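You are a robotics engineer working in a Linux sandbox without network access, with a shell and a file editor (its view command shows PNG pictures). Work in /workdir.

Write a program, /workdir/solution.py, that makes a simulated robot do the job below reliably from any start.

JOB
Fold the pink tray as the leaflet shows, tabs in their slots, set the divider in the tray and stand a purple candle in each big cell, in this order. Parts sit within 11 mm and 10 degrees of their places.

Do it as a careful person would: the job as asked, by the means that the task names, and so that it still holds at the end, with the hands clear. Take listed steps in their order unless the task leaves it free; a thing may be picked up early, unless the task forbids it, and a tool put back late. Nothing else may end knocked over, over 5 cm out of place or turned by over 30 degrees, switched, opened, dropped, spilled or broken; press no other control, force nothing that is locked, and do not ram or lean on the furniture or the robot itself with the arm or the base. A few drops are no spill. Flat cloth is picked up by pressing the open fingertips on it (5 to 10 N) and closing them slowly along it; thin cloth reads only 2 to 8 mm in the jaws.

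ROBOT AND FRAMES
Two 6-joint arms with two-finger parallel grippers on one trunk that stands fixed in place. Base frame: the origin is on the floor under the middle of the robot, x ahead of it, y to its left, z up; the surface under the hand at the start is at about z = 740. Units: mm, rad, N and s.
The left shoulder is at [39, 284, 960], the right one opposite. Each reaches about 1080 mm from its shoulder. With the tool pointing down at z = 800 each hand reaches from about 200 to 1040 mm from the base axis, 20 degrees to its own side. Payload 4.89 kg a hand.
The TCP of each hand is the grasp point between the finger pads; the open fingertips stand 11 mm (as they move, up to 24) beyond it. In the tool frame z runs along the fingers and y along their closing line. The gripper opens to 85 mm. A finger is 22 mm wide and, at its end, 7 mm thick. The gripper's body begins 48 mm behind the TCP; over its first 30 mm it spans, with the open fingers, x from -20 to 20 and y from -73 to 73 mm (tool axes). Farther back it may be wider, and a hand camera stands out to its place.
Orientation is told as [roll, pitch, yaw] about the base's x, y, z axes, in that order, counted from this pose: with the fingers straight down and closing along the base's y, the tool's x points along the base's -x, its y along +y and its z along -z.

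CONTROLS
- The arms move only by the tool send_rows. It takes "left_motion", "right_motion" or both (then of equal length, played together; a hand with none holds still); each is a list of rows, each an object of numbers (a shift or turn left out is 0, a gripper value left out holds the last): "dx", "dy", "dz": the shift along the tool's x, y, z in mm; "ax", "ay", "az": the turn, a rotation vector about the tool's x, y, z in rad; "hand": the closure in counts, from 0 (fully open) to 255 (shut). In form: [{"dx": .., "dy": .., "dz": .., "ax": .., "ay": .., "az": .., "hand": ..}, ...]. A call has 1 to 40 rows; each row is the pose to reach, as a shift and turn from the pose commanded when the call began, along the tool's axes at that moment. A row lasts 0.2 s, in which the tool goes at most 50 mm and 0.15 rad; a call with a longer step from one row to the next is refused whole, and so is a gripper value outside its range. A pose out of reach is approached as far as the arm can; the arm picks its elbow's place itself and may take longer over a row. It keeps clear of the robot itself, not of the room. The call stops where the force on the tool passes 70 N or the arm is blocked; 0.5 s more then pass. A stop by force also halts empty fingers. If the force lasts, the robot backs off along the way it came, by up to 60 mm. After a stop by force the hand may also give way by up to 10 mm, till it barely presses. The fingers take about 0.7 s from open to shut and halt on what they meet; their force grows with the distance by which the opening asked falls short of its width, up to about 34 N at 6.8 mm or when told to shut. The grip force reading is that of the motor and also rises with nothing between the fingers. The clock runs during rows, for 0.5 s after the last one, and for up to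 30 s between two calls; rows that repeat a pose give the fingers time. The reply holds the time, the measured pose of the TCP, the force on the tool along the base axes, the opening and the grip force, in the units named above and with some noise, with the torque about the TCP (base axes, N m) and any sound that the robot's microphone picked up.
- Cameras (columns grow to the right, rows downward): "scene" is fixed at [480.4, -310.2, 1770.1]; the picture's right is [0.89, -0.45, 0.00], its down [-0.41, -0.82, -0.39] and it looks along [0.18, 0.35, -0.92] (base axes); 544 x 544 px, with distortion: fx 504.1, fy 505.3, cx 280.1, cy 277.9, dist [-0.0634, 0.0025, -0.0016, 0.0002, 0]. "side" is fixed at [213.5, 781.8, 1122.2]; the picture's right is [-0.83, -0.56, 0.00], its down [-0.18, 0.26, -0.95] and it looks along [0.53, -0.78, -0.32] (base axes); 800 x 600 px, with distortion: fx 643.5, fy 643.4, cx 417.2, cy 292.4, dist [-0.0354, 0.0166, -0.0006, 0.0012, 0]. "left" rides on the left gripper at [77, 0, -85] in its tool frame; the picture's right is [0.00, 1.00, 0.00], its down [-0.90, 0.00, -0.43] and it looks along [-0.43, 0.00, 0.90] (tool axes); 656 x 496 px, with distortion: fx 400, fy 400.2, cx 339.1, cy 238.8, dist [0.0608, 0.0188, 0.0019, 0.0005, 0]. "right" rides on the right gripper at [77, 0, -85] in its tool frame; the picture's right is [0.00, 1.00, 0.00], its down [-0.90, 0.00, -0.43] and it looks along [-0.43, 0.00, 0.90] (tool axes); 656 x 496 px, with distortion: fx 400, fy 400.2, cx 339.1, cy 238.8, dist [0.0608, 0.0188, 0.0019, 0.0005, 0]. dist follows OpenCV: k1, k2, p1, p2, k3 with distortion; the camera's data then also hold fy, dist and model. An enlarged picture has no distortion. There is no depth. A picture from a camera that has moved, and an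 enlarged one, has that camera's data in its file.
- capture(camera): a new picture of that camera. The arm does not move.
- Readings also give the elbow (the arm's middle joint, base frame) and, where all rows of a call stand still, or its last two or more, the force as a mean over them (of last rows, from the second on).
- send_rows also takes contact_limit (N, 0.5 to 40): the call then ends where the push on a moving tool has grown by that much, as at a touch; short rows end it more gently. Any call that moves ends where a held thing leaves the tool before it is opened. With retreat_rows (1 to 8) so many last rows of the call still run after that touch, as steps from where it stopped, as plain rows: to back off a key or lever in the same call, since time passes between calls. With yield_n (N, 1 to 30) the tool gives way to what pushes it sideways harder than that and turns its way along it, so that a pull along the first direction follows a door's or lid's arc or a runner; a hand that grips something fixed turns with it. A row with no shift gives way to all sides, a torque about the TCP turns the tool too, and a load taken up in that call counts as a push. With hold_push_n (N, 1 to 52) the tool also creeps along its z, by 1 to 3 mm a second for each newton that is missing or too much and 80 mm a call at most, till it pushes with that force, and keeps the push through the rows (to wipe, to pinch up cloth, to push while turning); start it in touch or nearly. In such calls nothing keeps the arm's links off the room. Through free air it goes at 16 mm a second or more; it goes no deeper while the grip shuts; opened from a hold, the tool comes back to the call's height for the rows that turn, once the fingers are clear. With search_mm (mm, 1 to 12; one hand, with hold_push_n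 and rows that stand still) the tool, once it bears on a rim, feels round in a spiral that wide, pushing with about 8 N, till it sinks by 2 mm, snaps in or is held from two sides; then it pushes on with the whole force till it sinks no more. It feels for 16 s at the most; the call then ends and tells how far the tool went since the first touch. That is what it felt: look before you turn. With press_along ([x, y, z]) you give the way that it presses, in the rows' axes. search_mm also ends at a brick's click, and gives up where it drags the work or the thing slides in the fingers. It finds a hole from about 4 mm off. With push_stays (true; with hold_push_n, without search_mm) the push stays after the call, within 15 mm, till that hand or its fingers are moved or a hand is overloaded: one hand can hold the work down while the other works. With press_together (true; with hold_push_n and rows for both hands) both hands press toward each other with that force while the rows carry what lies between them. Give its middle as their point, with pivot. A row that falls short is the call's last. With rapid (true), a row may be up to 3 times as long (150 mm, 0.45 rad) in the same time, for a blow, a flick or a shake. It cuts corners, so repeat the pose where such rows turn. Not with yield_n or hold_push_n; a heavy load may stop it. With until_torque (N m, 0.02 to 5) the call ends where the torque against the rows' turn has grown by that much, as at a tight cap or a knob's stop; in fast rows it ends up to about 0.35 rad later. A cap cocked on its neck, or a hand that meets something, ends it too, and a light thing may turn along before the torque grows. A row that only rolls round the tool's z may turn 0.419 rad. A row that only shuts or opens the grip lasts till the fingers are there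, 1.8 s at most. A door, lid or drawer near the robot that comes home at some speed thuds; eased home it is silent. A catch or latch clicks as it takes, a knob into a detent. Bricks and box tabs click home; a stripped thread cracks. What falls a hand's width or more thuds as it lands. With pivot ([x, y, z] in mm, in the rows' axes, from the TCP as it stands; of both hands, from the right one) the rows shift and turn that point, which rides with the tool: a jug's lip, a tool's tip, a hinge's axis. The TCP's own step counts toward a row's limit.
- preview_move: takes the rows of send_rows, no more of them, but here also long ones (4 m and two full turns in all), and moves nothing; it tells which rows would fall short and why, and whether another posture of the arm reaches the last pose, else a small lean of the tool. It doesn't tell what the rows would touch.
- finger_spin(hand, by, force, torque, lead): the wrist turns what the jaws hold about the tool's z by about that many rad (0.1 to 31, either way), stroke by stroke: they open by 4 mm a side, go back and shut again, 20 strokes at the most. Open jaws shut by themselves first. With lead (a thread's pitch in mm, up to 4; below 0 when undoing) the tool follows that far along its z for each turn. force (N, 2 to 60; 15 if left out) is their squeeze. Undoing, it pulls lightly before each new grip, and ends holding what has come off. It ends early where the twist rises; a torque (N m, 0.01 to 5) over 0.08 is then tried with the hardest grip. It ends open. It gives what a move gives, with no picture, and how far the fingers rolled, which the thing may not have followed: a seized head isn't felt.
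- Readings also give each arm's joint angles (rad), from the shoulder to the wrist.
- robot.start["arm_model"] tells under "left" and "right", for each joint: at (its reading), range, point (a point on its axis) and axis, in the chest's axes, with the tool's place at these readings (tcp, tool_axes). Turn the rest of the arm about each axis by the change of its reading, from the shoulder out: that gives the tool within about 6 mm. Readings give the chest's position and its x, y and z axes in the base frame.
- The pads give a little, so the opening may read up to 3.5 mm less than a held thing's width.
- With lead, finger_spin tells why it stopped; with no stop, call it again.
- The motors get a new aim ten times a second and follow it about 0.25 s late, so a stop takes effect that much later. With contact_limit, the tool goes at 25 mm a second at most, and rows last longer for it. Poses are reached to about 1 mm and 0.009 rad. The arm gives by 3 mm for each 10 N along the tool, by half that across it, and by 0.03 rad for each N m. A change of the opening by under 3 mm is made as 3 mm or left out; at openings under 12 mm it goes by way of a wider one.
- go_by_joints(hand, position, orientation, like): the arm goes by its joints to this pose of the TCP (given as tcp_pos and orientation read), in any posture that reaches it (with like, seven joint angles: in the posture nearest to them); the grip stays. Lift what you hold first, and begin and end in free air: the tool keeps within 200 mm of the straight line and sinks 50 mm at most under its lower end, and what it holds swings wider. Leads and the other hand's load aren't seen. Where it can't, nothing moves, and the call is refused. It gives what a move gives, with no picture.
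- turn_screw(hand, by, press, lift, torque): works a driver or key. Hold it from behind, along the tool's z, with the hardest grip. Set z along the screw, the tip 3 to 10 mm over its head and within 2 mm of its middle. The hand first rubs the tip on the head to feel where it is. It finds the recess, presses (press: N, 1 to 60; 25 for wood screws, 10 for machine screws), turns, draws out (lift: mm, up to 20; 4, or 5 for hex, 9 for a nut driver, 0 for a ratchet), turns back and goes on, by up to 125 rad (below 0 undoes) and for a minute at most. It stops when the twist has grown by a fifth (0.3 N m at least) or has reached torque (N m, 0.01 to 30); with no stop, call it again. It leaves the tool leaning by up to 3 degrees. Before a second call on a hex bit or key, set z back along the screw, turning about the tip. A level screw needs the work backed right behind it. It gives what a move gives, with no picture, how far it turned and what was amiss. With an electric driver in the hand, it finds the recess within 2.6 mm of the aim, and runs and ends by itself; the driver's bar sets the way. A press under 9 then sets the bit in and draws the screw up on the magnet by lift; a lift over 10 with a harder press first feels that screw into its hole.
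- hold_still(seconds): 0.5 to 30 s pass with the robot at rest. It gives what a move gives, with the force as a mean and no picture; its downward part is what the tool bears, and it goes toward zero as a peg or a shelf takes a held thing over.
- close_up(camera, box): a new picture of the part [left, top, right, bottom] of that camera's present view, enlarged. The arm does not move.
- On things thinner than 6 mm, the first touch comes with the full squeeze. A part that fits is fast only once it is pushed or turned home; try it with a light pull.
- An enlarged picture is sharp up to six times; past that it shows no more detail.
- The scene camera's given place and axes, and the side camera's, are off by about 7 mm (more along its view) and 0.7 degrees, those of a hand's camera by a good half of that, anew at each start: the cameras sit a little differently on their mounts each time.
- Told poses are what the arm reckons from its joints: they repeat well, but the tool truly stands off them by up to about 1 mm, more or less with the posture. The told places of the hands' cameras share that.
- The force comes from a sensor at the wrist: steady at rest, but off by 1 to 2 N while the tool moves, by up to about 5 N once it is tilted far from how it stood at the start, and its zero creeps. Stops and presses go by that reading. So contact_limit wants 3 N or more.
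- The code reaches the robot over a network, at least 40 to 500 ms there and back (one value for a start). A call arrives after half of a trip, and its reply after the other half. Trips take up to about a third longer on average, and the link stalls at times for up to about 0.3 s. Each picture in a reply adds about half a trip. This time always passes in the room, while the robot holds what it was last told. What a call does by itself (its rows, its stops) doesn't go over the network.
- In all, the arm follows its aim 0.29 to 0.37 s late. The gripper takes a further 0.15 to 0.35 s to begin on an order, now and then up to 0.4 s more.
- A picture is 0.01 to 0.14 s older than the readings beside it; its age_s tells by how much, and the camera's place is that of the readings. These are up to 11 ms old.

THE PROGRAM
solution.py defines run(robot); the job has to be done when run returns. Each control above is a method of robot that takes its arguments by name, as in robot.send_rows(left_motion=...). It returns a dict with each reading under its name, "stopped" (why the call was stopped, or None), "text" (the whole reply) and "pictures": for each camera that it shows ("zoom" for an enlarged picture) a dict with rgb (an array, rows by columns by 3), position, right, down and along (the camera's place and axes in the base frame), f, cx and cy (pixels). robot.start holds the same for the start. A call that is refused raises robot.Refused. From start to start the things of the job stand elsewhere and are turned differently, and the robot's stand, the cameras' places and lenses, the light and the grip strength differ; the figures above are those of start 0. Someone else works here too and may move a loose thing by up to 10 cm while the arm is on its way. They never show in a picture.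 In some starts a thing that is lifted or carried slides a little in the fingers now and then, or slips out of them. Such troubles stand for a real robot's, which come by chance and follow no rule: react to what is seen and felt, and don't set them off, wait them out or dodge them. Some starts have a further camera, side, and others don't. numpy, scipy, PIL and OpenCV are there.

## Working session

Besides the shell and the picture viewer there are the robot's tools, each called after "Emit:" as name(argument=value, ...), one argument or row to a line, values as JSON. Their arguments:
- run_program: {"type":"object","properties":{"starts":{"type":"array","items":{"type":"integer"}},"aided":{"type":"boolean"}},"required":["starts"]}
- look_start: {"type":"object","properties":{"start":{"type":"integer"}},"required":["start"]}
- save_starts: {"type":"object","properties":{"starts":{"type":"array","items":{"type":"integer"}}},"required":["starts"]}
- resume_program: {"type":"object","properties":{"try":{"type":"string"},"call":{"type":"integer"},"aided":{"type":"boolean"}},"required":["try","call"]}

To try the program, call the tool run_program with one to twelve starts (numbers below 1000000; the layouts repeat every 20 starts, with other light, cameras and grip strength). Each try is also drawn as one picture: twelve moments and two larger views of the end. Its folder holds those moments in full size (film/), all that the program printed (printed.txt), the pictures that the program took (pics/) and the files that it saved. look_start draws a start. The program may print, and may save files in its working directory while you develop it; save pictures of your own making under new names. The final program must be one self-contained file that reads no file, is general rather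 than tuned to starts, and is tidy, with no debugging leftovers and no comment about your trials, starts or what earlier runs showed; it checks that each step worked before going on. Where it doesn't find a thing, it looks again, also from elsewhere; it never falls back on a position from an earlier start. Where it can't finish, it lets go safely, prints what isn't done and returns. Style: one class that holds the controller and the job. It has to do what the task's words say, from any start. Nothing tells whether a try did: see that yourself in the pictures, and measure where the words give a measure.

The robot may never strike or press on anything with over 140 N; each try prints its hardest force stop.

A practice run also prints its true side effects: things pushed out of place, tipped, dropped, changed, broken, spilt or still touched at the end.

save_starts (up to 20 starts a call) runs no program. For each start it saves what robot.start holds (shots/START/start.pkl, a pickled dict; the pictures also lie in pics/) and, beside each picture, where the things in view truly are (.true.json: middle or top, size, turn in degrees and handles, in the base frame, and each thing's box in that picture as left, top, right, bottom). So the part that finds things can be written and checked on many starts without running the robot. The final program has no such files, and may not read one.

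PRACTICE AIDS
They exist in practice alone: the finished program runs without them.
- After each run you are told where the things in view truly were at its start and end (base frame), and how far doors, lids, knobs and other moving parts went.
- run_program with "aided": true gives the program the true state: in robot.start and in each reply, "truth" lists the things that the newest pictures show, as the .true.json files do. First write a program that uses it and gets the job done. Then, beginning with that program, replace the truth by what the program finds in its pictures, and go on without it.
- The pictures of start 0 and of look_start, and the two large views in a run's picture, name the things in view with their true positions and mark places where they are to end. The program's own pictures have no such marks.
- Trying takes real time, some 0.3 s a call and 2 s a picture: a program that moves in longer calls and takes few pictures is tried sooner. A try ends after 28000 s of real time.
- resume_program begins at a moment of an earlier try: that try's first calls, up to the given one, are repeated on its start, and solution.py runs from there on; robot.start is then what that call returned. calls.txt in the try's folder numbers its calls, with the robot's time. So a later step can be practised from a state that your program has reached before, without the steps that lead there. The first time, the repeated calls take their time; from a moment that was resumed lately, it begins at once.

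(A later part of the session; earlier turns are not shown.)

Emit:
run_program(
  starts=[14,13,5,9,18,7],
  aided=true,
)

```text
start 14: the program ran to its end; ended at 743 s after 336 calls; force stops 0; side effects: none; picture: runs/048_start14/film.png
truly, at the start (base frame, mm): pink tray middle [702.0, 345.0, 741.0], turned -54.0 degrees; card divider middle [608.0, -24.0, 762.0], turned -76.0 degrees; blossom candle middle [777.0, 89.0, 773.0], turned 27.0 degrees; blossom candle middle [733.0, -7.0, 773.0], turned 120.0 degrees; blossom candle middle [827.0, -121.0, 766.0], turned 22.0 degrees; pink tray left front ear middle [575.0, 385.0, 741.0], turned to -0.0 degrees (shut 90.0, open 0.0); pink tray front wall middle [638.0, 298.0, 741.0], turned to -0.0 degrees (shut 90.0, open 0.0); pink tray left outer wall middle [637.0, 433.0, 741.0], turned to 0.0 degrees (shut 90.0, open 0.0); pink tray left wall top middle [622.0, 454.0, 741.0], turned to -0.0 degrees (shut 90.0, open 0.0); pink tray left inner wall middle [607.0, 474.0, 741.0], turned to -0.0 degrees (shut 90.0, open 0.0); pink tray right front ear middle [703.0, 212.0, 741.0], turned to -0.0 degrees (shut 90.0, open 0.0); candle board middle [714.0, -18.0, 746.0], turned -82.0 degrees; pink tray left back ear middle [701.0, 478.0, 741.0], turned to 0.0 degrees (shut 90.0, open 0.0); pink tray right outer wall middle [767.0, 257.0, 741.0], turned to 0.0 degrees (shut 90.0, open 0.0); pink tray back wall middle [766.0, 392.0, 741.0], turned to -0.0 degrees (shut 90.0, open 0.0); pink tray right wall top middle [782.0, 236.0, 741.0], turned to -0.0 degrees (shut 90.0, open 0.0)
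truly, at the end (base frame, mm): pink tray middle [607.0, 232.0, 741.0], turned 1.0 degrees; card divider middle [606.0, 232.0, 751.0], turned -180.0 degrees; blossom candle middle [662.0, 233.0, 762.0], turned 53.0 degrees; blossom candle middle [607.0, 232.0, 762.0], turned 153.0 degrees; blossom candle middle [553.0, 231.0, 762.0], turned 3.0 degrees; pink tray left back ear middle [523.0, 263.0, 763.0], turned to 89.5 degrees (shut 90.0, open 0.0); pink tray back wall middle [606.0, 288.0, 765.0], turned to 89.3 degrees (shut 90.0, open 0.0)
truly, parts that move: pink tray left front ear turns from 90 (shut) to 0 (open) degrees: -0 at the start, -4.8 to 152.5 on the way, 89.5 at the end; pink tray front wall turns from 90 (shut) to 0 (open) degrees: -0 at the start, -0 to 139.7 on the way, 89.3 at the end; pink tray left outer wall turns from 90 (shut) to 0 (open) degrees: 0 at the start, 0 to 90.5 on the way, 89.4 at the end; pink tray left wall top turns from 90 (shut) to 0 (open) degrees: -0 at the start, -0.1 to 95.3 on the way, 93.9 at the end; pink tray left inner wall turns from 90 (shut) to 0 (open) degrees: -0 at the start, -0 to 130.1 on the way, 85.3 at the end; pink tray right front ear turns from 90 (shut) to 0 (open) degrees: -0 at the start, -4.8 to 153.9 on the way, 89.5 at the end; pink tray left back ear turns from 90 (shut) to 0 (open) degrees: 0 at the start, -4.3 to 156 on the way, 89.5 at the end; pink tray right outer wall turns from 90 (shut) to 0 (open) degrees: 0 at the start, 0 to 90.4 on the way, 89.4 at the end
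The job is done.

start 13: the program ran to its end; ended at 840 s after 335 calls; force stops 0; side effects: none; picture: runs/048_start13/film.png
truly, at the start (base frame, mm): pink tray middle [698.0, 264.0, 741.0], turned -85.0 degrees; card divider middle [577.0, -66.0, 762.0], turned 43.0 degrees; blossom candle middle [751.0, -76.0, 773.0], turned 26.0 degrees; blossom candle middle [690.0, -183.0, 773.0], turned -40.0 degrees; blossom candle middle [807.0, -199.0, 759.0], turned -103.0 degrees; pink tray front wall middle [619.0, 256.0, 741.0], turned to -0.0 degrees (shut 90.0, open 0.0); pink tray back wall middle [777.0, 271.0, 741.0], turned to -0.0 degrees (shut 90.0, open 0.0); pink tray left outer wall middle [688.0, 373.0, 741.0], turned to 0.0 degrees (shut 90.0, open 0.0); pink tray right outer wall middle [708.0, 155.0, 741.0], turned to 0.0 degrees (shut 90.0, open 0.0); pink tray left front ear middle [610.0, 364.0, 741.0], turned to -0.0 degrees (shut 90.0, open 0.0); pink tray right front ear middle [631.0, 149.0, 741.0], turned to -0.0 degrees (shut 90.0, open 0.0); pink tray left wall top middle [685.0, 399.0, 741.0], turned to -0.0 degrees (shut 90.0, open 0.0); pink tray right wall top middle [711.0, 129.0, 741.0], turned to -0.0 degrees (shut 90.0, open 0.0); pink tray left back ear middle [766.0, 378.0, 741.0], turned to 0.0 degrees (shut 90.0, open 0.0); pink tray right back ear middle [786.0, 164.0, 741.0], turned to -0.0 degrees (shut 90.0, open 0.0); candle board middle [684.0, -103.0, 746.0], turned -103.0 degrees
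truly, at the end (base frame, mm): pink tray middle [572.0, 176.0, 741.0], turned 6.0 degrees; card divider middle [577.0, -66.0, 762.0], turned 43.0 degrees; blossom candle middle [751.0, -76.0, 773.0], turned 26.0 degrees; blossom candle middle [690.0, -183.0, 773.0], turned -40.0 degrees; blossom candle middle [807.0, -199.0, 759.0], turned -103.0 degrees; candle board middle [684.0, -103.0, 746.0], turned -103.0 degrees; pink tray back wall middle [566.0, 232.0, 765.0], turned to 88.4 degrees (shut 90.0, open 0.0); pink tray left back ear middle [485.0, 198.0, 764.0], turned to 89.5 degrees (shut 90.0, open 0.0)
truly, parts that move: pink tray front wall turns from 90 (shut) to 0 (open) degrees: -0 at the start, -0 to 140.3 on the way, 88.4 at the end; pink tray back wall turns from 90 (shut) to 0 (open) degrees: -0 at the start, -0 to 139.2 on the way, 88.4 at the end; pink tray left outer wall turns from 90 (shut) to 0 (open) degrees: 0 at the start, 0 to 90.6 on the way, 89.2 at the end; pink tray right outer wall turns from 90 (shut) to 0 (open) degrees: 0 at the start, -0.1 to 90.5 on the way, 89.4 at the end; pink tray left front ear turns from 90 (shut) to 0 (open) degrees: -0 at the start, -6 to 151.6 on the way, 89.5 at the end; pink tray right front ear turns from 90 (shut) to 0 (open) degrees: -0 at the start, -6 to 153.2 on the way, 89.5 at the end; pink tray left wall top turns from 90 (shut) to 0 (open) degrees: -0 at the start, -0.1 to 103.7 on the way, 76 at the end; pink tray right wall top turns from 90 (shut) to 0 (open) degrees: -0 at the start, -0 to 97.9 on the way, 96.7 at the end
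make tray: "close end" failed five times
Not done: folding the tray, setting the divider in it, standing the candles in it.

start 5: the program ran to its end; ended at 834 s after 408 calls; force stops 2, the hardest at 74 N; side effects: none; picture: runs/048_start5/film.png
truly, at the start (base frame, mm): pink tray middle [634.0, 387.0, 741.0], turned 90.0 degrees; card divider middle [614.0, -68.0, 762.0], turned -29.0 degrees; blossom candle middle [721.0, 77.0, 773.0], turned -51.0 degrees; blossom candle middle [614.0, 68.0, 773.0], turned 108.0 degrees; blossom candle middle [783.0, -146.0, 759.0], turned -173.0 degrees; pink tray back wall middle [554.0, 386.0, 741.0], turned to -0.0 degrees (shut 90.0, open 0.0); pink tray left back ear middle [557.0, 279.0, 741.0], turned to 0.0 degrees (shut 90.0, open 0.0); pink tray left outer wall middle [635.0, 277.0, 741.0], turned to 0.0 degrees (shut 90.0, open 0.0); candle board middle [680.0, -6.0, 746.0], turned -90.0 degrees; pink tray left wall top middle [635.0, 252.0, 741.0], turned to -0.0 degrees (shut 90.0, open 0.0); pink tray front wall middle [714.0, 387.0, 741.0], turned to -0.0 degrees (shut 90.0, open 0.0); pink tray left inner wall middle [635.0, 226.0, 741.0], turned to -0.0 degrees (shut 90.0, open 0.0); pink tray left front ear middle [713.0, 280.0, 741.0], turned to -0.0 degrees (shut 90.0, open 0.0); pink tray right back ear middle [556.0, 494.0, 741.0], turned to -0.0 degrees (shut 90.0, open 0.0); pink tray right outer wall middle [634.0, 496.0, 741.0], turned to 0.0 degrees (shut 90.0, open 0.0); pink tray right wall top middle [633.0, 522.0, 741.0], turned to -0.0 degrees (shut 90.0, open 0.0)
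truly, at the end (base frame, mm): pink tray middle [575.0, 245.0, 741.0], turned 1.0 degrees; card divider middle [577.0, 244.0, 751.0], turned 1.0 degrees; blossom candle middle [576.0, 244.0, 762.0], turned -22.0 degrees; blossom candle middle [630.0, 245.0, 762.0], turned 142.0 degrees; blossom candle middle [522.0, 243.0, 762.0], turned 93.0 degrees; pink tray back wall middle [574.0, 301.0, 765.0], turned to 89.3 degrees (shut 90.0, open 0.0); pink tray left back ear middle [491.0, 275.0, 763.0], turned to 89.5 degrees (shut 90.0, open 0.0)
truly, parts that move: pink tray back wall turns from 90 (shut) to 0 (open) degrees: -0 at the start, -0 to 140.9 on the way, 89.3 at the end; pink tray left back ear turns from 90 (shut) to 0 (open) degrees: 0 at the start, -7.2 to 152.2 on the way, 89.5 at the end; pink tray left outer wall turns from 90 (shut) to 0 (open) degrees: 0 at the start, 0 to 90.7 on the way, 89.5 at the end; pink tray left wall top turns from 90 (shut) to 0 (open) degrees: -0 at the start, -0.5 to 101.1 on the way, 96.3 at the end; pink tray front wall turns from 90 (shut) to 0 (open) degrees: -0 at the start, -0 to 138.2 on the way, 89.3 at the end; pink tray left inner wall turns from 90 (shut) to 0 (open) degrees: -0 at the start, -0.7 to 105.2 on the way, 84.1 at the end; pink tray left front ear turns from 90 (shut) to 0 (open) degrees: -0 at the start, -2 to 156.4 on the way, 89.5 at the end; pink tray right back ear turns from 90 (shut) to 0 (open) degrees: -0 at the start, -7.2 to 158.3 on the way, 89.5 at the end
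set divider: it has been moved
check divider: the divider does not lie in the tray
The job is done.

start 9: the program ran to its end; ended at 689 s after 329 calls; force stops 1, the hardest at 70 N; side effects: none; picture: runs/048_start9/film.png
truly, at the start (base frame, mm): pink tray middle [651.0, 325.0, 741.0], turned -110.0 degrees; card divider middle [585.0, -87.0, 762.0], turned 40.0 degrees; blossom candle middle [563.0, 45.0, 773.0], turned -51.0 degrees; blossom candle middle [772.0, 73.0, 766.0], turned -66.0 degrees; blossom candle middle [726.0, -13.0, 773.0], turned 100.0 degrees; pink tray front wall middle [576.0, 352.0, 741.0], turned to -0.0 degrees (shut 90.0, open 0.0); pink tray left front ear middle [614.0, 453.0, 741.0], turned to -0.0 degrees (shut 90.0, open 0.0); pink tray right front ear middle [541.0, 250.0, 741.0], turned to -0.0 degrees (shut 90.0, open 0.0); pink tray left outer wall middle [688.0, 428.0, 741.0], turned to 0.0 degrees (shut 90.0, open 0.0); pink tray left wall top middle [697.0, 452.0, 741.0], turned to -0.0 degrees (shut 90.0, open 0.0); pink tray right outer wall middle [614.0, 222.0, 741.0], turned to 0.0 degrees (shut 90.0, open 0.0); pink tray left inner wall middle [706.0, 476.0, 741.0], turned to -0.0 degrees (shut 90.0, open 0.0); pink tray back wall middle [726.0, 298.0, 741.0], turned to -0.0 degrees (shut 90.0, open 0.0); pink tray right wall top middle [605.0, 198.0, 741.0], turned to -0.0 degrees (shut 90.0, open 0.0); pink tray left back ear middle [761.0, 400.0, 741.0], turned to 0.0 degrees (shut 90.0, open 0.0); pink tray right inner wall middle [597.0, 174.0, 741.0], turned to -0.0 degrees (shut 90.0, open 0.0)
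truly, at the end (base frame, mm): pink tray middle [561.0, 234.0, 741.0], turned -178.0 degrees; card divider middle [562.0, 234.0, 751.0], turned 2.0 degrees; blossom candle middle [616.0, 235.0, 762.0], turned -13.0 degrees; blossom candle middle [562.0, 233.0, 762.0], turned 111.0 degrees; blossom candle middle [509.0, 232.0, 762.0], turned 78.0 degrees; pink tray front wall middle [559.0, 290.0, 765.0], turned to 89.3 degrees (shut 90.0, open 0.0); pink tray right front ear middle [476.0, 263.0, 763.0], turned to 89.5 degrees (shut 90.0, open 0.0)
truly, parts that move: pink tray front wall turns from 90 (shut) to 0 (open) degrees: -0 at the start, -0 to 139.4 on the way, 89.3 at the end; pink tray left front ear turns from 90 (shut) to 0 (open) degrees: -0 at the start, -4.2 to 152.7 on the way, 89.5 at the end; pink tray right front ear turns from 90 (shut) to 0 (open) degrees: -0 at the start, -4.2 to 152 on the way, 89.5 at the end; pink tray left outer wall turns from 90 (shut) to 0 (open) degrees: 0 at the start, -0.1 to 90.6 on the way, 89.4 at the end; pink tray left wall top turns from 90 (shut) to 0 (open) degrees: -0 at the start, -0 to 91.3 on the way, 89.9 at the end; pink tray right outer wall turns from 90 (shut) to 0 (open) degrees: 0 at the start, 0 to 90.5 on the way, 89.5 at the end; pink tray left inner wall turns from 90 (shut) to 0 (open) degrees: -0 at the start, -0 to 125.6 on the way, 89.2 at the end; pink tray back wall turns from 90 (shut) to 0 (open) degrees: -0 at the start, -0 to 140.1 on the way, 89.3 at the end
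The job is done.

start 18: the program ran to its end; ended at 815 s after 326 calls; force stops 0; side effects: none; picture: runs/048_start18/film.png
truly, at the start (base frame, mm): pink tray middle [614.0, 328.0, 741.0], turned -41.0 degrees; card divider middle [563.0, -42.0, 762.0], turned -146.0 degrees; blossom candle middle [780.0, 43.0, 766.0], turned 90.0 degrees; blossom candle middle [728.0, -94.0, 773.0], turned 74.0 degrees; blossom candle middle [713.0, -153.0, 773.0], turned 91.0 degrees; pink tray left front ear middle [482.0, 339.0, 741.0], turned to -0.0 degrees (shut 90.0, open 0.0); pink tray left outer wall middle [531.0, 400.0, 741.0], turned to 0.0 degrees (shut 90.0, open 0.0); pink tray front wall middle [562.0, 268.0, 741.0], turned to -0.0 degrees (shut 90.0, open 0.0); pink tray left wall top middle [512.0, 416.0, 741.0], turned to -0.0 degrees (shut 90.0, open 0.0); pink tray left inner wall middle [493.0, 433.0, 741.0], turned to -0.0 degrees (shut 90.0, open 0.0); pink tray left back ear middle [584.0, 457.0, 741.0], turned to 0.0 degrees (shut 90.0, open 0.0); pink tray back wall middle [666.0, 388.0, 741.0], turned to -0.0 degrees (shut 90.0, open 0.0); pink tray right front ear middle [644.0, 198.0, 741.0], turned to -0.0 degrees (shut 90.0, open 0.0); pink tray right outer wall middle [697.0, 256.0, 741.0], turned to 0.0 degrees (shut 90.0, open 0.0); pink tray right wall top middle [716.0, 239.0, 741.0], turned to -0.0 degrees (shut 90.0, open 0.0); pink tray right back ear middle [746.0, 316.0, 741.0], turned to -0.0 degrees (shut 90.0, open 0.0)
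truly, at the end (base frame, mm): pink tray middle [568.0, 244.0, 741.0], turned -5.0 degrees; card divider middle [563.0, -42.0, 762.0], turned -146.0 degrees; blossom candle middle [780.0, 43.0, 766.0], turned 90.0 degrees; blossom candle middle [728.0, -94.0, 773.0], turned 74.0 degrees; blossom candle middle [713.0, -153.0, 773.0], turned 91.0 degrees; pink tray left back ear middle [485.0, 287.0, 766.0], turned to 83.1 degrees (shut 90.0, open 0.0); candle board middle [640.0, -46.0, 746.0], turned -100.0 degrees; pink tray back wall middle [573.0, 302.0, 764.0], turned to 83.4 degrees (shut 90.0, open 0.0)
truly, parts that move: pink tray left front ear turns from 90 (shut) to 0 (open) degrees: -0 at the start, -1.1 to 154 on the way, 83.6 at the end; pink tray left outer wall turns from 90 (shut) to 0 (open) degrees: 0 at the start, -0.8 to 0.3 on the way, 0.3 at the end; pink tray front wall turns from 90 (shut) to 0 (open) degrees: -0 at the start, -0 to 137.6 on the way, 82 at the end; pink tray left wall top turns from 90 (shut) to 0 (open) degrees: -0 at the start, -0.2 to -0 on the way, -0.2 at the end; pink tray left inner wall turns from 90 (shut) to 0 (open) degrees: -0 at the start, -0.1 to -0 on the way, -0.1 at the end; pink tray left back ear turns from 90 (shut) to 0 (open) degrees: 0 at the start, -4.8 to 153.8 on the way, 83.1 at the end; pink tray back wall turns from 90 (shut) to 0 (open) degrees: -0 at the start, -0 to 139.7 on the way, 83.4 at the end; pink tray right front ear turns from 90 (shut) to 0 (open) degrees: -0 at the start, -1.1 to 152.4 on the way, 81.4 at the end
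make tray: "close end" failed five times
Not done: folding the tray, setting the divider in it, standing the candles in it.

start 7: the program ran to its end; ended at 781 s after 354 calls; force stops 0; side effects: none; picture: runs/048_start7/film.png
truly, at the start (base frame, mm): pink tray middle [624.0, 220.0, 741.0], turned -70.0 degrees; card divider middle [616.0, -60.0, 762.0], turned 161.0 degrees; blossom candle middle [774.0, -41.0, 773.0], turned 123.0 degrees; blossom candle middle [769.0, -152.0, 773.0], turned 57.0 degrees; blossom candle middle [755.0, -224.0, 766.0], turned -179.0 degrees; pink tray left back ear middle [661.0, 348.0, 741.0], turned to 0.0 degrees (shut 90.0, open 0.0); pink tray back wall middle [699.0, 247.0, 741.0], turned to -0.0 degrees (shut 90.0, open 0.0); pink tray left outer wall middle [587.0, 323.0, 741.0], turned to 0.0 degrees (shut 90.0, open 0.0); pink tray left wall top middle [578.0, 347.0, 741.0], turned to -0.0 degrees (shut 90.0, open 0.0); pink tray left inner wall middle [569.0, 371.0, 741.0], turned to -0.0 degrees (shut 90.0, open 0.0); pink tray left front ear middle [514.0, 295.0, 741.0], turned to -0.0 degrees (shut 90.0, open 0.0); pink tray right back ear middle [734.0, 145.0, 741.0], turned to -0.0 degrees (shut 90.0, open 0.0); tray leaflet middle [984.0, 312.0, 873.0], turned -90.0 degrees; pink tray front wall middle [549.0, 193.0, 741.0], turned to -0.0 degrees (shut 90.0, open 0.0); pink tray right outer wall middle [661.0, 117.0, 741.0], turned to 0.0 degrees (shut 90.0, open 0.0); candle board middle [672.0, -99.0, 746.0], turned -95.0 degrees
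truly, at the end (base frame, mm): pink tray middle [580.0, 169.0, 741.0], turned 16.0 degrees; card divider middle [582.0, 169.0, 751.0], turned -164.0 degrees; blossom candle middle [634.0, 185.0, 762.0], turned 112.0 degrees; blossom candle middle [582.0, 169.0, 762.0], turned 53.0 degrees; blossom candle middle [531.0, 154.0, 762.0], turned -175.0 degrees; candle board middle [672.0, -99.0, 746.0], turned -95.0 degrees; pink tray back wall middle [565.0, 223.0, 765.0], turned to 89.4 degrees (shut 90.0, open 0.0)
truly, parts that move: pink tray left back ear turns from 90 (shut) to 0 (open) degrees: 0 at the start, -4.3 to 153.1 on the way, 89.5 at the end; pink tray back wall turns from 90 (shut) to 0 (open) degrees: -0 at the start, -0 to 139.5 on the way, 89.4 at the end; pink tray left outer wall turns from 90 (shut) to 0 (open) degrees: 0 at the start, 0 to 90.5 on the way, 89.4 at the end; pink tray left wall top turns from 90 (shut) to 0 (open) degrees: -0 at the start, -0 to 93.9 on the way, 92.4 at the end; pink tray left inner wall turns from 90 (shut) to 0 (open) degrees: -0 at the start, -0.2 to 133.4 on the way, 86.7 at the end; pink tray left front ear turns from 90 (shut) to 0 (open) degrees: -0 at the start, -3.4 to 151.8 on the way, 89.5 at the end; pink tray right back ear turns from 90 (shut) to 0 (open) degrees: -0 at the start, -4.3 to 154.2 on the way, 89.5 at the end; pink tray front wall turns from 90 (shut) to 0 (open) degrees: -0 at the start, -0 to 139 on the way, 89.4 at the end
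move candle: it slipped out of the fingers
The job is done.
```

```bash
cd /workdir; for s in 13 18; do echo == $s; grep -v '^ *[0-9]*    [lr] ' runs/048_start$s/log.txt | cut -c1-230; done
```

```text
== 13
   0 >> make_tray
   6 survey div [576.2 -69.  761.8] cand [748. -74.] [ 694. -180.] [ 790. -192.]
   6 edge 438.0 goal [575. 165.   0.] fault -12
 125 calib 4 [574.1 174.2] -2.81 [3.9 1.7 0.9] [ 0.2 -0.   0.6] sh0.89 @575,174,741/-2
 146 calib 4 [574.5 174.2] -1.64 [-3.3  5.4  1.4] [ 0.7  0.3 -0.1] sh0.88 @575,174,741/-2
 150 insp [574.9 174.2] -2.0  sh0.78 @575,174,741/-2 clk 0
 150 >> raise_wall 1
 203 insp [575.2 173.6] -2.1 85 0 0 0 0 0 0 0 0 0 sh0.80 @576,173,741/-2 bw=83 lbe=-1 rbe=-1 clk 0
 203 >> raise_wall -1
 253 insp [575.9 173.9] -2.2 85 87 0 0 0 0 0 0 0 0 sh0.74 @576,174,741/-2 bw=83 fw=84 lbe=-1 lfe=-1 rbe=-1 rfe=-1 clk 0
 253 >> fold_ears -1
 301 insp [576.5 174.5] -2.2 86 84 0 0 82 81 0 0 0 0 sh0.80 @577,174,741/-2 bw=83 fw=80 lbe=-1 lfe=83 rbe=-1 rfe=82 clk 0
 301 >> fold_ears 1
 351 insp [577.2 175. ] -2.1 83 83 88 83 83 81 0 0 0 0 sh0.73 @578,175,741/-2 bw=80 fw=80 lbe=84 lfe=83 rbe=89 rfe=82 clk 0
 351 >> close_end 1
 432 insp [576.2 170. ] 1.1 89 90 88 87 83 84 89 0 89 0 sh0.86 @579,170,741/1 bw=87 fw=87 lbe=84 lfe=83 rbe=90 rfe=90 riw=83 row=89 rwt=97 clk 2
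 432 >> close_end -1
 525 insp [575.6 170.8] 1.9 91 91 91 87 91 84 91 90 91 83 sh0.87 @577,171,741/2 bw=87 fw=87 lbe=89 lfe=89 liw=94 lwt=79 rbe=90 rfe=90 riw=84 row=89 rwt=96 clk 0
 525 >> close_end -1
 603 insp [576.5 170.9] 2.3 91 91 91 86 91 29 91 51 91 0 sh0.80 @578,171,741/2 bw=88 fw=88 lbe=86 lfe=86 liw=57 lwt=58 rbe=90 rfe=90 riw=84 row=89 rwt=96 clk 0
 603 >> close_end -1
 679 insp [575.1 172.7] 3.7 91 91 91 86 91 77 91 90 91 91 sh0.83 @576,173,741/3 bw=88 fw=88 lbe=89 lfe=89 liw=94 lwt=78 rbe=90 rfe=90 riw=84 row=89 rwt=96 clk 0
 679 >> close_end -1
 755 insp [573.3 173.1] 4.2 91 91 91 86 91 76 91 90 91 82 sh0.81 @574,173,741/4 bw=88 fw=88 lbe=89 lfe=89 liw=94 lwt=79 rbe=90 rfe=90 riw=83 row=89 rwt=96 clk 0
 755 >> close_end -1
 832 insp [571.2 175.9] 6.4 91 91 91 86 91 79 91 90 91 72 sh0.90 @572,176,741/6 bw=88 fw=88 lbe=90 lfe=90 liw=98 lwt=76 rbe=90 rfe=90 riw=82 row=89 rwt=97 clk 0
 832 !! make_tray "close end" failed five times
 832 >> park left 175.90323571906205
 836 >> park right 175.90323571906205
== 18
   0 >> make_tray
   7 survey div [567.1 -45.7 757. ] cand [774.  40.] [728. -98.] [ 720. -158.]
   7 edge 436.0 goal [575. 230.   0.] fault -12
 148 calib 4 [574.4 236.7] -2.45 [ 2.4  3.8 -2.1] [ 0.4 -0.2 -0.6] sh0.88 @575,238,741/-2
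 170 calib 4 [576.2 236.9] -2.06 [ 0.1 -0.4  1.8] [ 0.2  0.5 -0.3] sh0.83 @575,238,741/-2
 174 insp [575.5 236.8] -2.3  sh0.89 @575,238,741/-2 clk 0
 174 >> raise_wall 1
 226 insp [576.2 235.9] -2.2 85 0 0 0 0 0 0 0 0 0 sh0.89 @576,237,741/-2 bw=83 lbe=-1 rbe=-1 clk 0
 226 >> raise_wall -1
 281 insp [577.5 236.6] -2.3 85 85 0 0 0 0 0 0 0 0 sh0.89 @577,238,741/-2 bw=83 fw=82 lbe=-1 lfe=-1 rbe=-1 rfe=-1 clk 0
 281 >> fold_ears -1
 329 insp [577.7 237.1] -2.4 85 81 0 0 81 82 0 0 0 0 sh0.87 @577,238,741/-2 bw=83 fw=78 lbe=-1 lfe=85 rbe=-1 rfe=81 clk 0
 329 >> fold_ears 1
 379 insp [578.2 237.1] -2.3 83 81 80 84 82 82 0 0 0 0 sh0.83 @577,238,741/-2 bw=80 fw=78 lbe=84 lfe=85 rbe=82 rfe=81 clk 0
 379 >> close_end 1
 481 insp [577. 239.] -2.5 86 85 42 85 33 82 52 0 56 0 sh0.84 @577,240,741/-2 bw=83 fw=82 lbe=84 lfe=85 rbe=82 rfe=81 riw=73 row=52 rwt=41 clk 0
 481 >> close_end 1
 562 insp [575.1 240.1] -3.2 86 86 41 83 44 81 52 0 51 0 sh0.77 @575,241,741/-3 bw=83 fw=82 lbe=84 lfe=84 rbe=82 rfe=81 riw=82 row=52 rwt=22 clk 0
 562 >> close_end 1
 643 insp [572.7 240.3] -4.0 86 84 41 83 43 81 52 0 51 0 sh0.72 @572,241,741/-4 bw=83 fw=82 lbe=84 lfe=84 rbe=82 rfe=81 riw=82 row=52 rwt=22 clk 0
 643 >> close_end 1
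 726 insp [571.3 241.5] -4.6 86 84 43 82 45 82 51 0 52 0 sh0.79 @570,242,741/-4 bw=83 fw=82 lbe=83 lfe=84 rbe=82 rfe=81 riw=82 row=52 rwt=22 clk 0
 726 >> close_end 1
 807 insp [568.4 243. ] -5.6 86 85 43 83 45 81 51 0 52 0 sh0.80 @568,244,741/-5 bw=83 fw=82 lbe=83 lfe=84 rbe=82 rfe=81 riw=82 row=52 rwt=21 clk 0
 807 !! make_tray "close end" failed five times
 807 >> park left 242.9947416170463
 812 >> park right 242.9947416170463
```

```bash
cd /workdir; ls runs/048_start13/ runs/048_start13/pics | head -80; cat dev/rv.py | head -40; cat runs/048_start13/calls.txt | tail -150 | cut -c1-200 | head -100
```

```text
runs/048_start13/:
calls.txt
dump
film
film.png
log.txt
pics
printed.txt
solution.py

runs/048_start13/pics:
000_left.json
000_left.png
000_right.json
000_right.png
000_scene.json
000_scene.png
000_side.json
000_side.png
003_left.json
003_left.png
004_right.json
004_right.png
007_left.json
007_left.png
008_right.json
008_right.png
012_left.json
012_left.png
020_left.json
020_left.png
028_left.json
028_left.png
039_left.json
039_left.png
049_left.json
049_left.png
060_left.json
060_left.png
068_left.json
068_left.png
073_left.json
073_left.png
075_left.json
075_left.png
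078_left.json
078_left.png
080_left.json
080_left.png
085_right.json
085_right.png
088_right.json
088_right.png
090_right.json
090_right.png
093_right.json
093_right.png
095_left.json
095_left.png
096_right.json
096_right.png
101_left.json
101_left.png
120_left.json
120_left.png
121_right.json
121_right.png
126_right.json
126_right.png
141_left.json
141_left.png
142_right.json
142_right.png
147_right.json
147_right.png
161_left.json
161_left.png
162_right.json
162_right.png
167_left.json
import sys; sys.path.insert(0,'/workdir/dev')
from off import *
def views(run):
    """all dumped views of a run: list of (job-with-state, view, dump)"""
    d=glob.glob('/workdir/runs/%s*'%run)[0]; out=[]
    pics=[f for f in sorted(glob.glob(d+'/pics/*.png')) if not f.split('/')[-1].startswith('000')]
    J=[(f,json.load(open(f.replace('.png','.json')))) for f in pics]
    st=pickle.load(open('/workdir/shots/0/start.pkl','rb'))
    for f in sorted(glob.glob(d+'/dump/*.pkl')):
        D=pickle.load(open(f,'rb'))
        m=[p for p,c in J if np.allclose(c['position'],D['picture']['position'],atol=1e-6) and np.allclose(c['along'],D['picture']['along'],atol=1e-9)]
        D['png']=m[0]; J=[x for x in J if x[0]!=m[0]]
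        out.append(D)
    return out
def job(D):
    st=pickle.load(open('/workdir/shots/0/start.pkl','rb')); j=TrayJob(types.SimpleNamespace(start=st))
    j.card=D['card'].copy(); j.mount={k:m.copy() for k,m in D['mount'].items()}; return j
def view(j,D):
    j.state=dict(j.state,**D['state']); p=dict(D['picture'],rgb=np.array(Image.open(D['png']).convert('RGB')))
    v=j.prepare(D['camera'],p); v['rgb']=p['rgb']; return v
186 451.0 s send_rows
187 454.4 s send_rows
188 457.0 s send_rows
189 461.0 s send_rows
190 468.1 s send_rows
191 476.2 s send_rows
192 480.7 s send_rows
193 485.7 s send_rows
194 490.6 s send_rows
195 492.8 s send_rows
196 495.4 s send_rows
197 497.6 s send_rows
198 499.0 s send_rows
199 501.0 s send_rows
200 502.6 s send_rows
201 505.0 s send_rows
202 506.3 s send_rows
203 508.4 s send_rows
204 509.9 s send_rows
205 512.1 s send_rows
206 513.5 s send_rows
207 515.9 s send_rows
208 519.0 s send_rows
209 521.3 s send_rows
210 523.1 s send_rows
211 524.9 s send_rows
212 525.0 s capture
213 525.3 s capture
214 528.8 s send_rows
215 531.8 s send_rows
216 534.0 s send_rows
217 534.1 s capture
218 537.3 s send_rows
219 544.5 s send_rows
220 551.7 s send_rows
221 556.1 s send_rows
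222 561.1 s send_rows
223 565.1 s send_rows
224 567.3 s send_rows
225 569.1 s send_rows
226 570.3 s send_rows
227 572.1 s send_rows
228 574.5 s send_rows
229 575.8 s send_rows
230 578.7 s send_rows
231 580.3 s send_rows
232 582.7 s send_rows
233 584.1 s send_rows
234 586.5 s send_rows
235 588.1 s send_rows
236 590.5 s send_rows
237 591.9 s send_rows
238 594.3 s send_rows
239 597.3 s send_rows
240 599.7 s send_rows
241 601.5 s send_rows
242 603.3 s send_rows
243 603.4 s capture
244 603.7 s capture
245 607.3 s send_rows
246 610.3 s send_rows
247 612.5 s send_rows
248 612.6 s capture
249 615.8 s send_rows
250 623.0 s send_rows
251 630.2 s send_rows
252 634.6 s send_rows
253 639.5 s send_rows
254 643.5 s send_rows
255 645.7 s send_rows
256 648.3 s send_rows
257 650.7 s send_rows
258 652.1 s send_rows
259 654.1 s send_rows
260 655.7 s send_rows
261 658.0 s send_rows
262 659.5 s send_rows
263 661.5 s send_rows
264 663.1 s send_rows
265 665.5 s send_rows
266 666.9 s send_rows
267 669.3 s send_rows
268 672.3 s send_rows
269 674.6 s send_rows
270 676.4 s send_rows
271 679.2 s send_rows
272 679.3 s capture
273 679.5 s capture
274 683.0 s send_rows
275 686.9 s send_rows
276 689.1 s send_rows
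277 689.2 s capture
278 692.4 s send_rows
279 699.6 s send_rows
280 706.8 s send_rows
281 711.2 s send_rows
282 716.2 s send_rows
283 720.2 s send_rows
284 722.4 s send_rows
285 725.0 s send_rows
```

View /workdir/runs/048_start13/film.png

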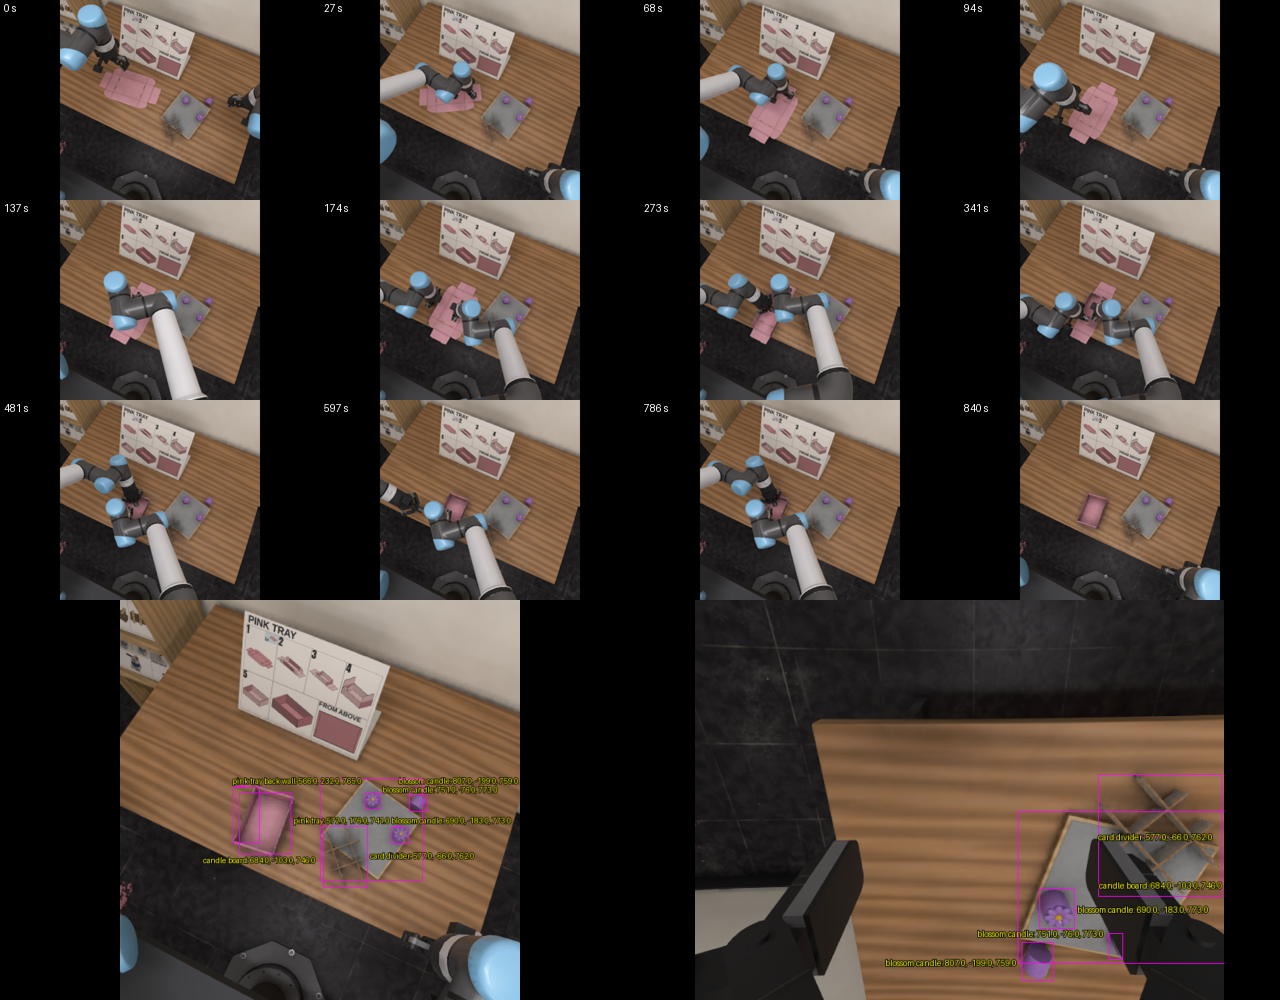

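```bash
cd /workdir; sed -n 160,214p runs/048_start13/calls.txt | tr '\n' ';'; ls runs/048_start13/pics | grep png | tail -22 | tr '\n' ' '; python - <<'E'
from PIL import Image
d='/workdir/runs/048_start13/pics/'
import glob
fs=sorted(glob.glob(d+'*.png'))
sel=[f for f in fs if f.split('/')[-1][:3] in ('212','213','243','244')]
im=Image.new('RGB',(1312,992))
for i,f in enumerate(sel):
    a=Image.open(f).crop((170,110,498,358)).resize((656,496),Image.LANCZOS); im.paste(a,((i%2)*656,(i//2)*496))
im.save('/tmp/v.png')
E
```

```text
160 375.9 s send_rows;161 378.3 s send_rows;162 382.3 s send_rows;163 389.5 s send_rows;164 396.7 s send_rows;165 402.0 s send_rows;166 407.0 s send_rows;167 412.5 s send_rows;168 414.7 s send_rows;169 417.3 s send_rows;170 419.7 s send_rows;171 421.1 s send_rows;172 423.3 s send_rows;173 425.9 s send_rows;174 428.1 s send_rows;175 429.9 s send_rows;176 431.7 s send_rows;177 431.8 s capture;178 432.1 s capture;179 435.5 s send_rows;180 438.5 s send_rows;181 440.8 s send_rows;182 440.9 s capture;183 444.8 s send_rows;184 446.6 s send_rows;185 449.0 s send_rows;186 451.0 s send_rows;187 454.4 s send_rows;188 457.0 s send_rows;189 461.0 s send_rows;190 468.1 s send_rows;191 476.2 s send_rows;192 480.7 s send_rows;193 485.7 s send_rows;194 490.6 s send_rows;195 492.8 s send_rows;196 495.4 s send_rows;197 497.6 s send_rows;198 499.0 s send_rows;199 501.0 s send_rows;200 502.6 s send_rows;201 505.0 s send_rows;202 506.3 s send_rows;203 508.4 s send_rows;204 509.9 s send_rows;205 512.1 s send_rows;206 513.5 s send_rows;207 515.9 s send_rows;208 519.0 s send_rows;209 521.3 s send_rows;210 523.1 s send_rows;211 524.9 s send_rows;212 525.0 s capture;213 525.3 s capture;214 528.8 s send_rows;162_right.png 167_left.png 183_left.png 184_right.png 189_left.png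 215_left.png 216_right.png 220_right.png 253_left.png 254_right.png 259_right.png 287_left.png 288_right.png 292_right.png 318_left.png 319_right.png 323_right.png 349_left.png 350_right.png 354_right.png 382_left.png 383_right.png 
```

View /tmp/v.png

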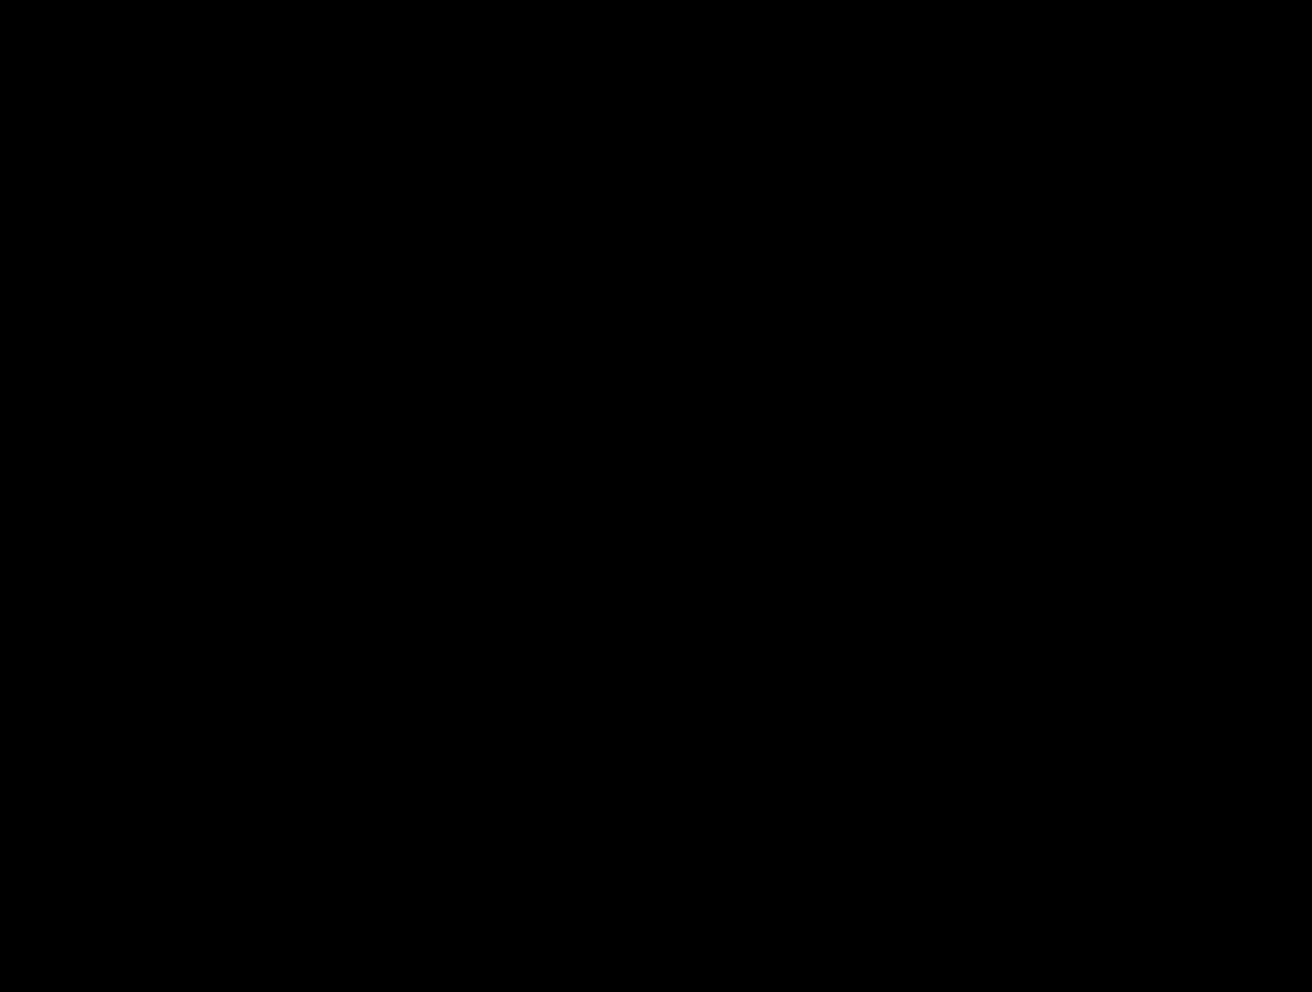

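```bash
cd /workdir; cat > dev/mont.py <<'E'
import sys,glob
from PIL import Image
d=glob.glob('/workdir/runs/%s*'%sys.argv[1])[0]+'/pics/'
sel=[glob.glob(d+'%03d_*.png'%int(n))[0] for n in sys.argv[2:]]
W,H=492,372
im=Image.new('RGB',(W*min(len(sel),3),H*((len(sel)+2)//3)))
for i,f in enumerate(sel):
    a=Image.open(f).crop((190,120,490,347)).resize((W,H),Image.LANCZOS); im.paste(a,((i%3)*W,(i//3)*H))
im.save('/tmp/v.png')
E
python dev/mont.py 048_start13 253 254 259 287 288 292; ls runs/048_start18/pics | grep png | tail -22 | tr '\n' ' '
```

```text
157_right.png 162_right.png 176_left.png 177_right.png 182_left.png 196_left.png 197_right.png 201_left.png 238_left.png 239_right.png 243_left.png 272_left.png 273_right.png 277_left.png 305_left.png 306_right.png 311_left.png 341_left.png 342_right.png 346_left.png 374_left.png 375_right.png 
```

View /tmp/v.png

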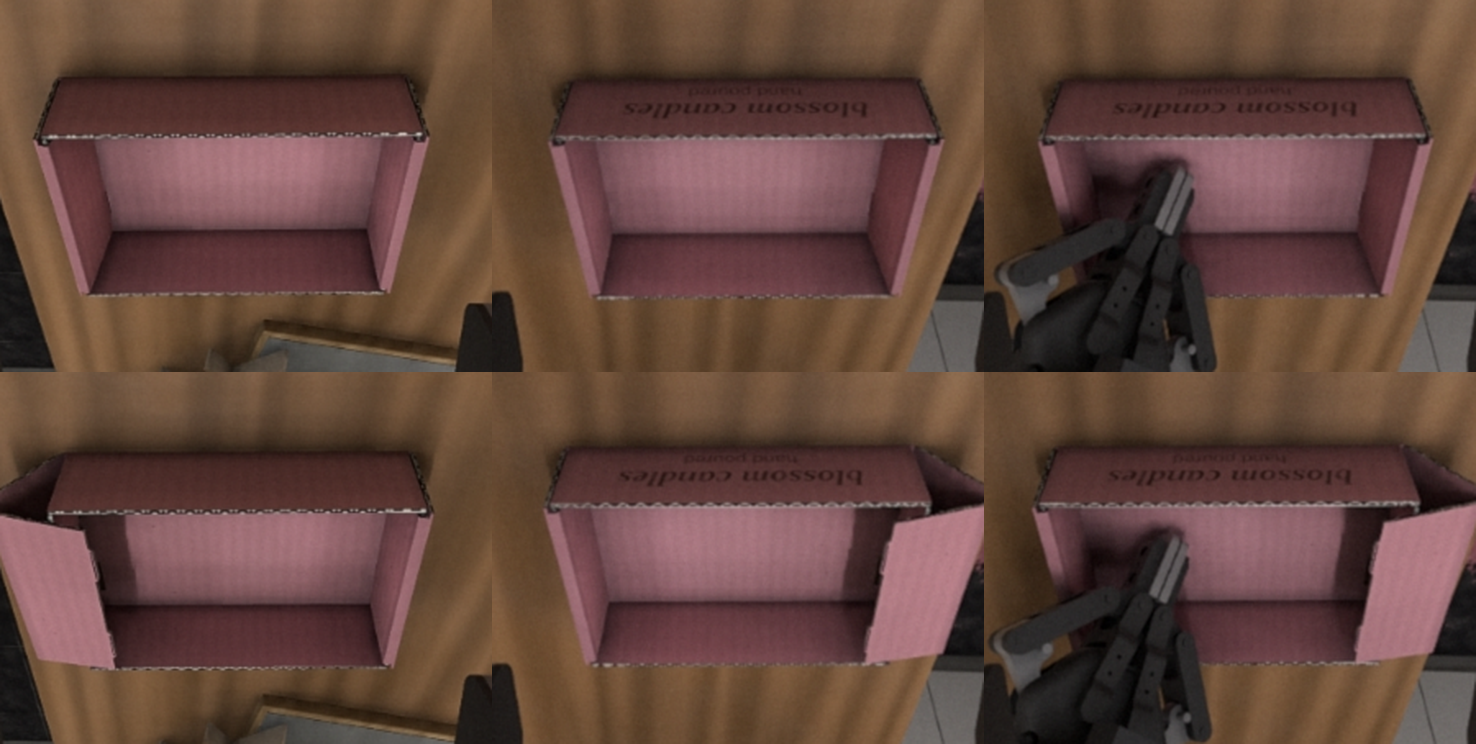

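```bash
cd /workdir; python dev/mont.py 048_start18 196 197 201 238 239 272; grep -n -A16 '379 >> close_end' runs/048_start18/log.txt | cut -c1-170
```

```text
30: 379 >> close_end 1
31- 394    l [213.   -0.  100.3] err [-0.3 -0.1  0.3] F [-0.1 -0.3  0.4] w0.0 clk 0
32- 396    l [200.4   0.7  10.1] err [0.1 0.6 0.1] F [ 0.5 -0.2  0. ] w0.0 clk 0
33- 398    l [199.6   0.2  -0.5] err [0.3 0.2 0.5] F [ 0.5 -0.1  0.9] w0.0 clk 0
34- 399    l [199.6   0.2  -0.5] err [0.2 0.2 1.2] F [1.2 0.2 2.1] w0.0 clk 0
35- 401    l [193.7   0.2  -0.3] err [3.6 0.1 1.4] F [11.9 -0.5  1.4] w0.0 clk 0
36- 405    l [186.7   0.5  24.1] err [2.6 0.5 2.2] F [ 7.7 -1.   2.9] w0.0 clk 0
37- 407    l [155.2   0.3  45.3] err [0.4 0.3 0.2] F [ 1.4 -0.6  0.6] w0.0 clk 0
38- 481 insp [577. 239.] -2.5 86 85 42 85 33 82 52 0 56 0 sh0.84 @577,240,741/-2 bw=83 fw=82 lbe=84 lfe=85 rbe=82 rfe=81 riw=73 row=52 rwt=41 clk 0
39- 481 >> close_end 1
40- 562 insp [575.1 240.1] -3.2 86 86 41 83 44 81 52 0 51 0 sh0.77 @575,241,741/-3 bw=83 fw=82 lbe=84 lfe=84 rbe=82 rfe=81 riw=82 row=52 rwt=22 clk 0
41- 562 >> close_end 1
42- 643 insp [572.7 240.3] -4.0 86 84 41 83 43 81 52 0 51 0 sh0.72 @572,241,741/-4 bw=83 fw=82 lbe=84 lfe=84 rbe=82 rfe=81 riw=82 row=52 rwt=22 clk 0
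43- 643 >> close_end 1
44- 726 insp [571.3 241.5] -4.6 86 84 43 82 45 82 51 0 52 0 sh0.79 @570,242,741/-4 bw=83 fw=82 lbe=83 lfe=84 rbe=82 rfe=81 riw=82 row=52 rwt=22 clk 0
45- 726 >> close_end 1
46- 807 insp [568.4 243. ] -5.6 86 85 43 83 45 81 51 0 52 0 sh0.80 @568,244,741/-5 bw=83 fw=82 lbe=83 lfe=84 rbe=82 rfe=81 riw=82 row=52 rwt=21 clk 0
```

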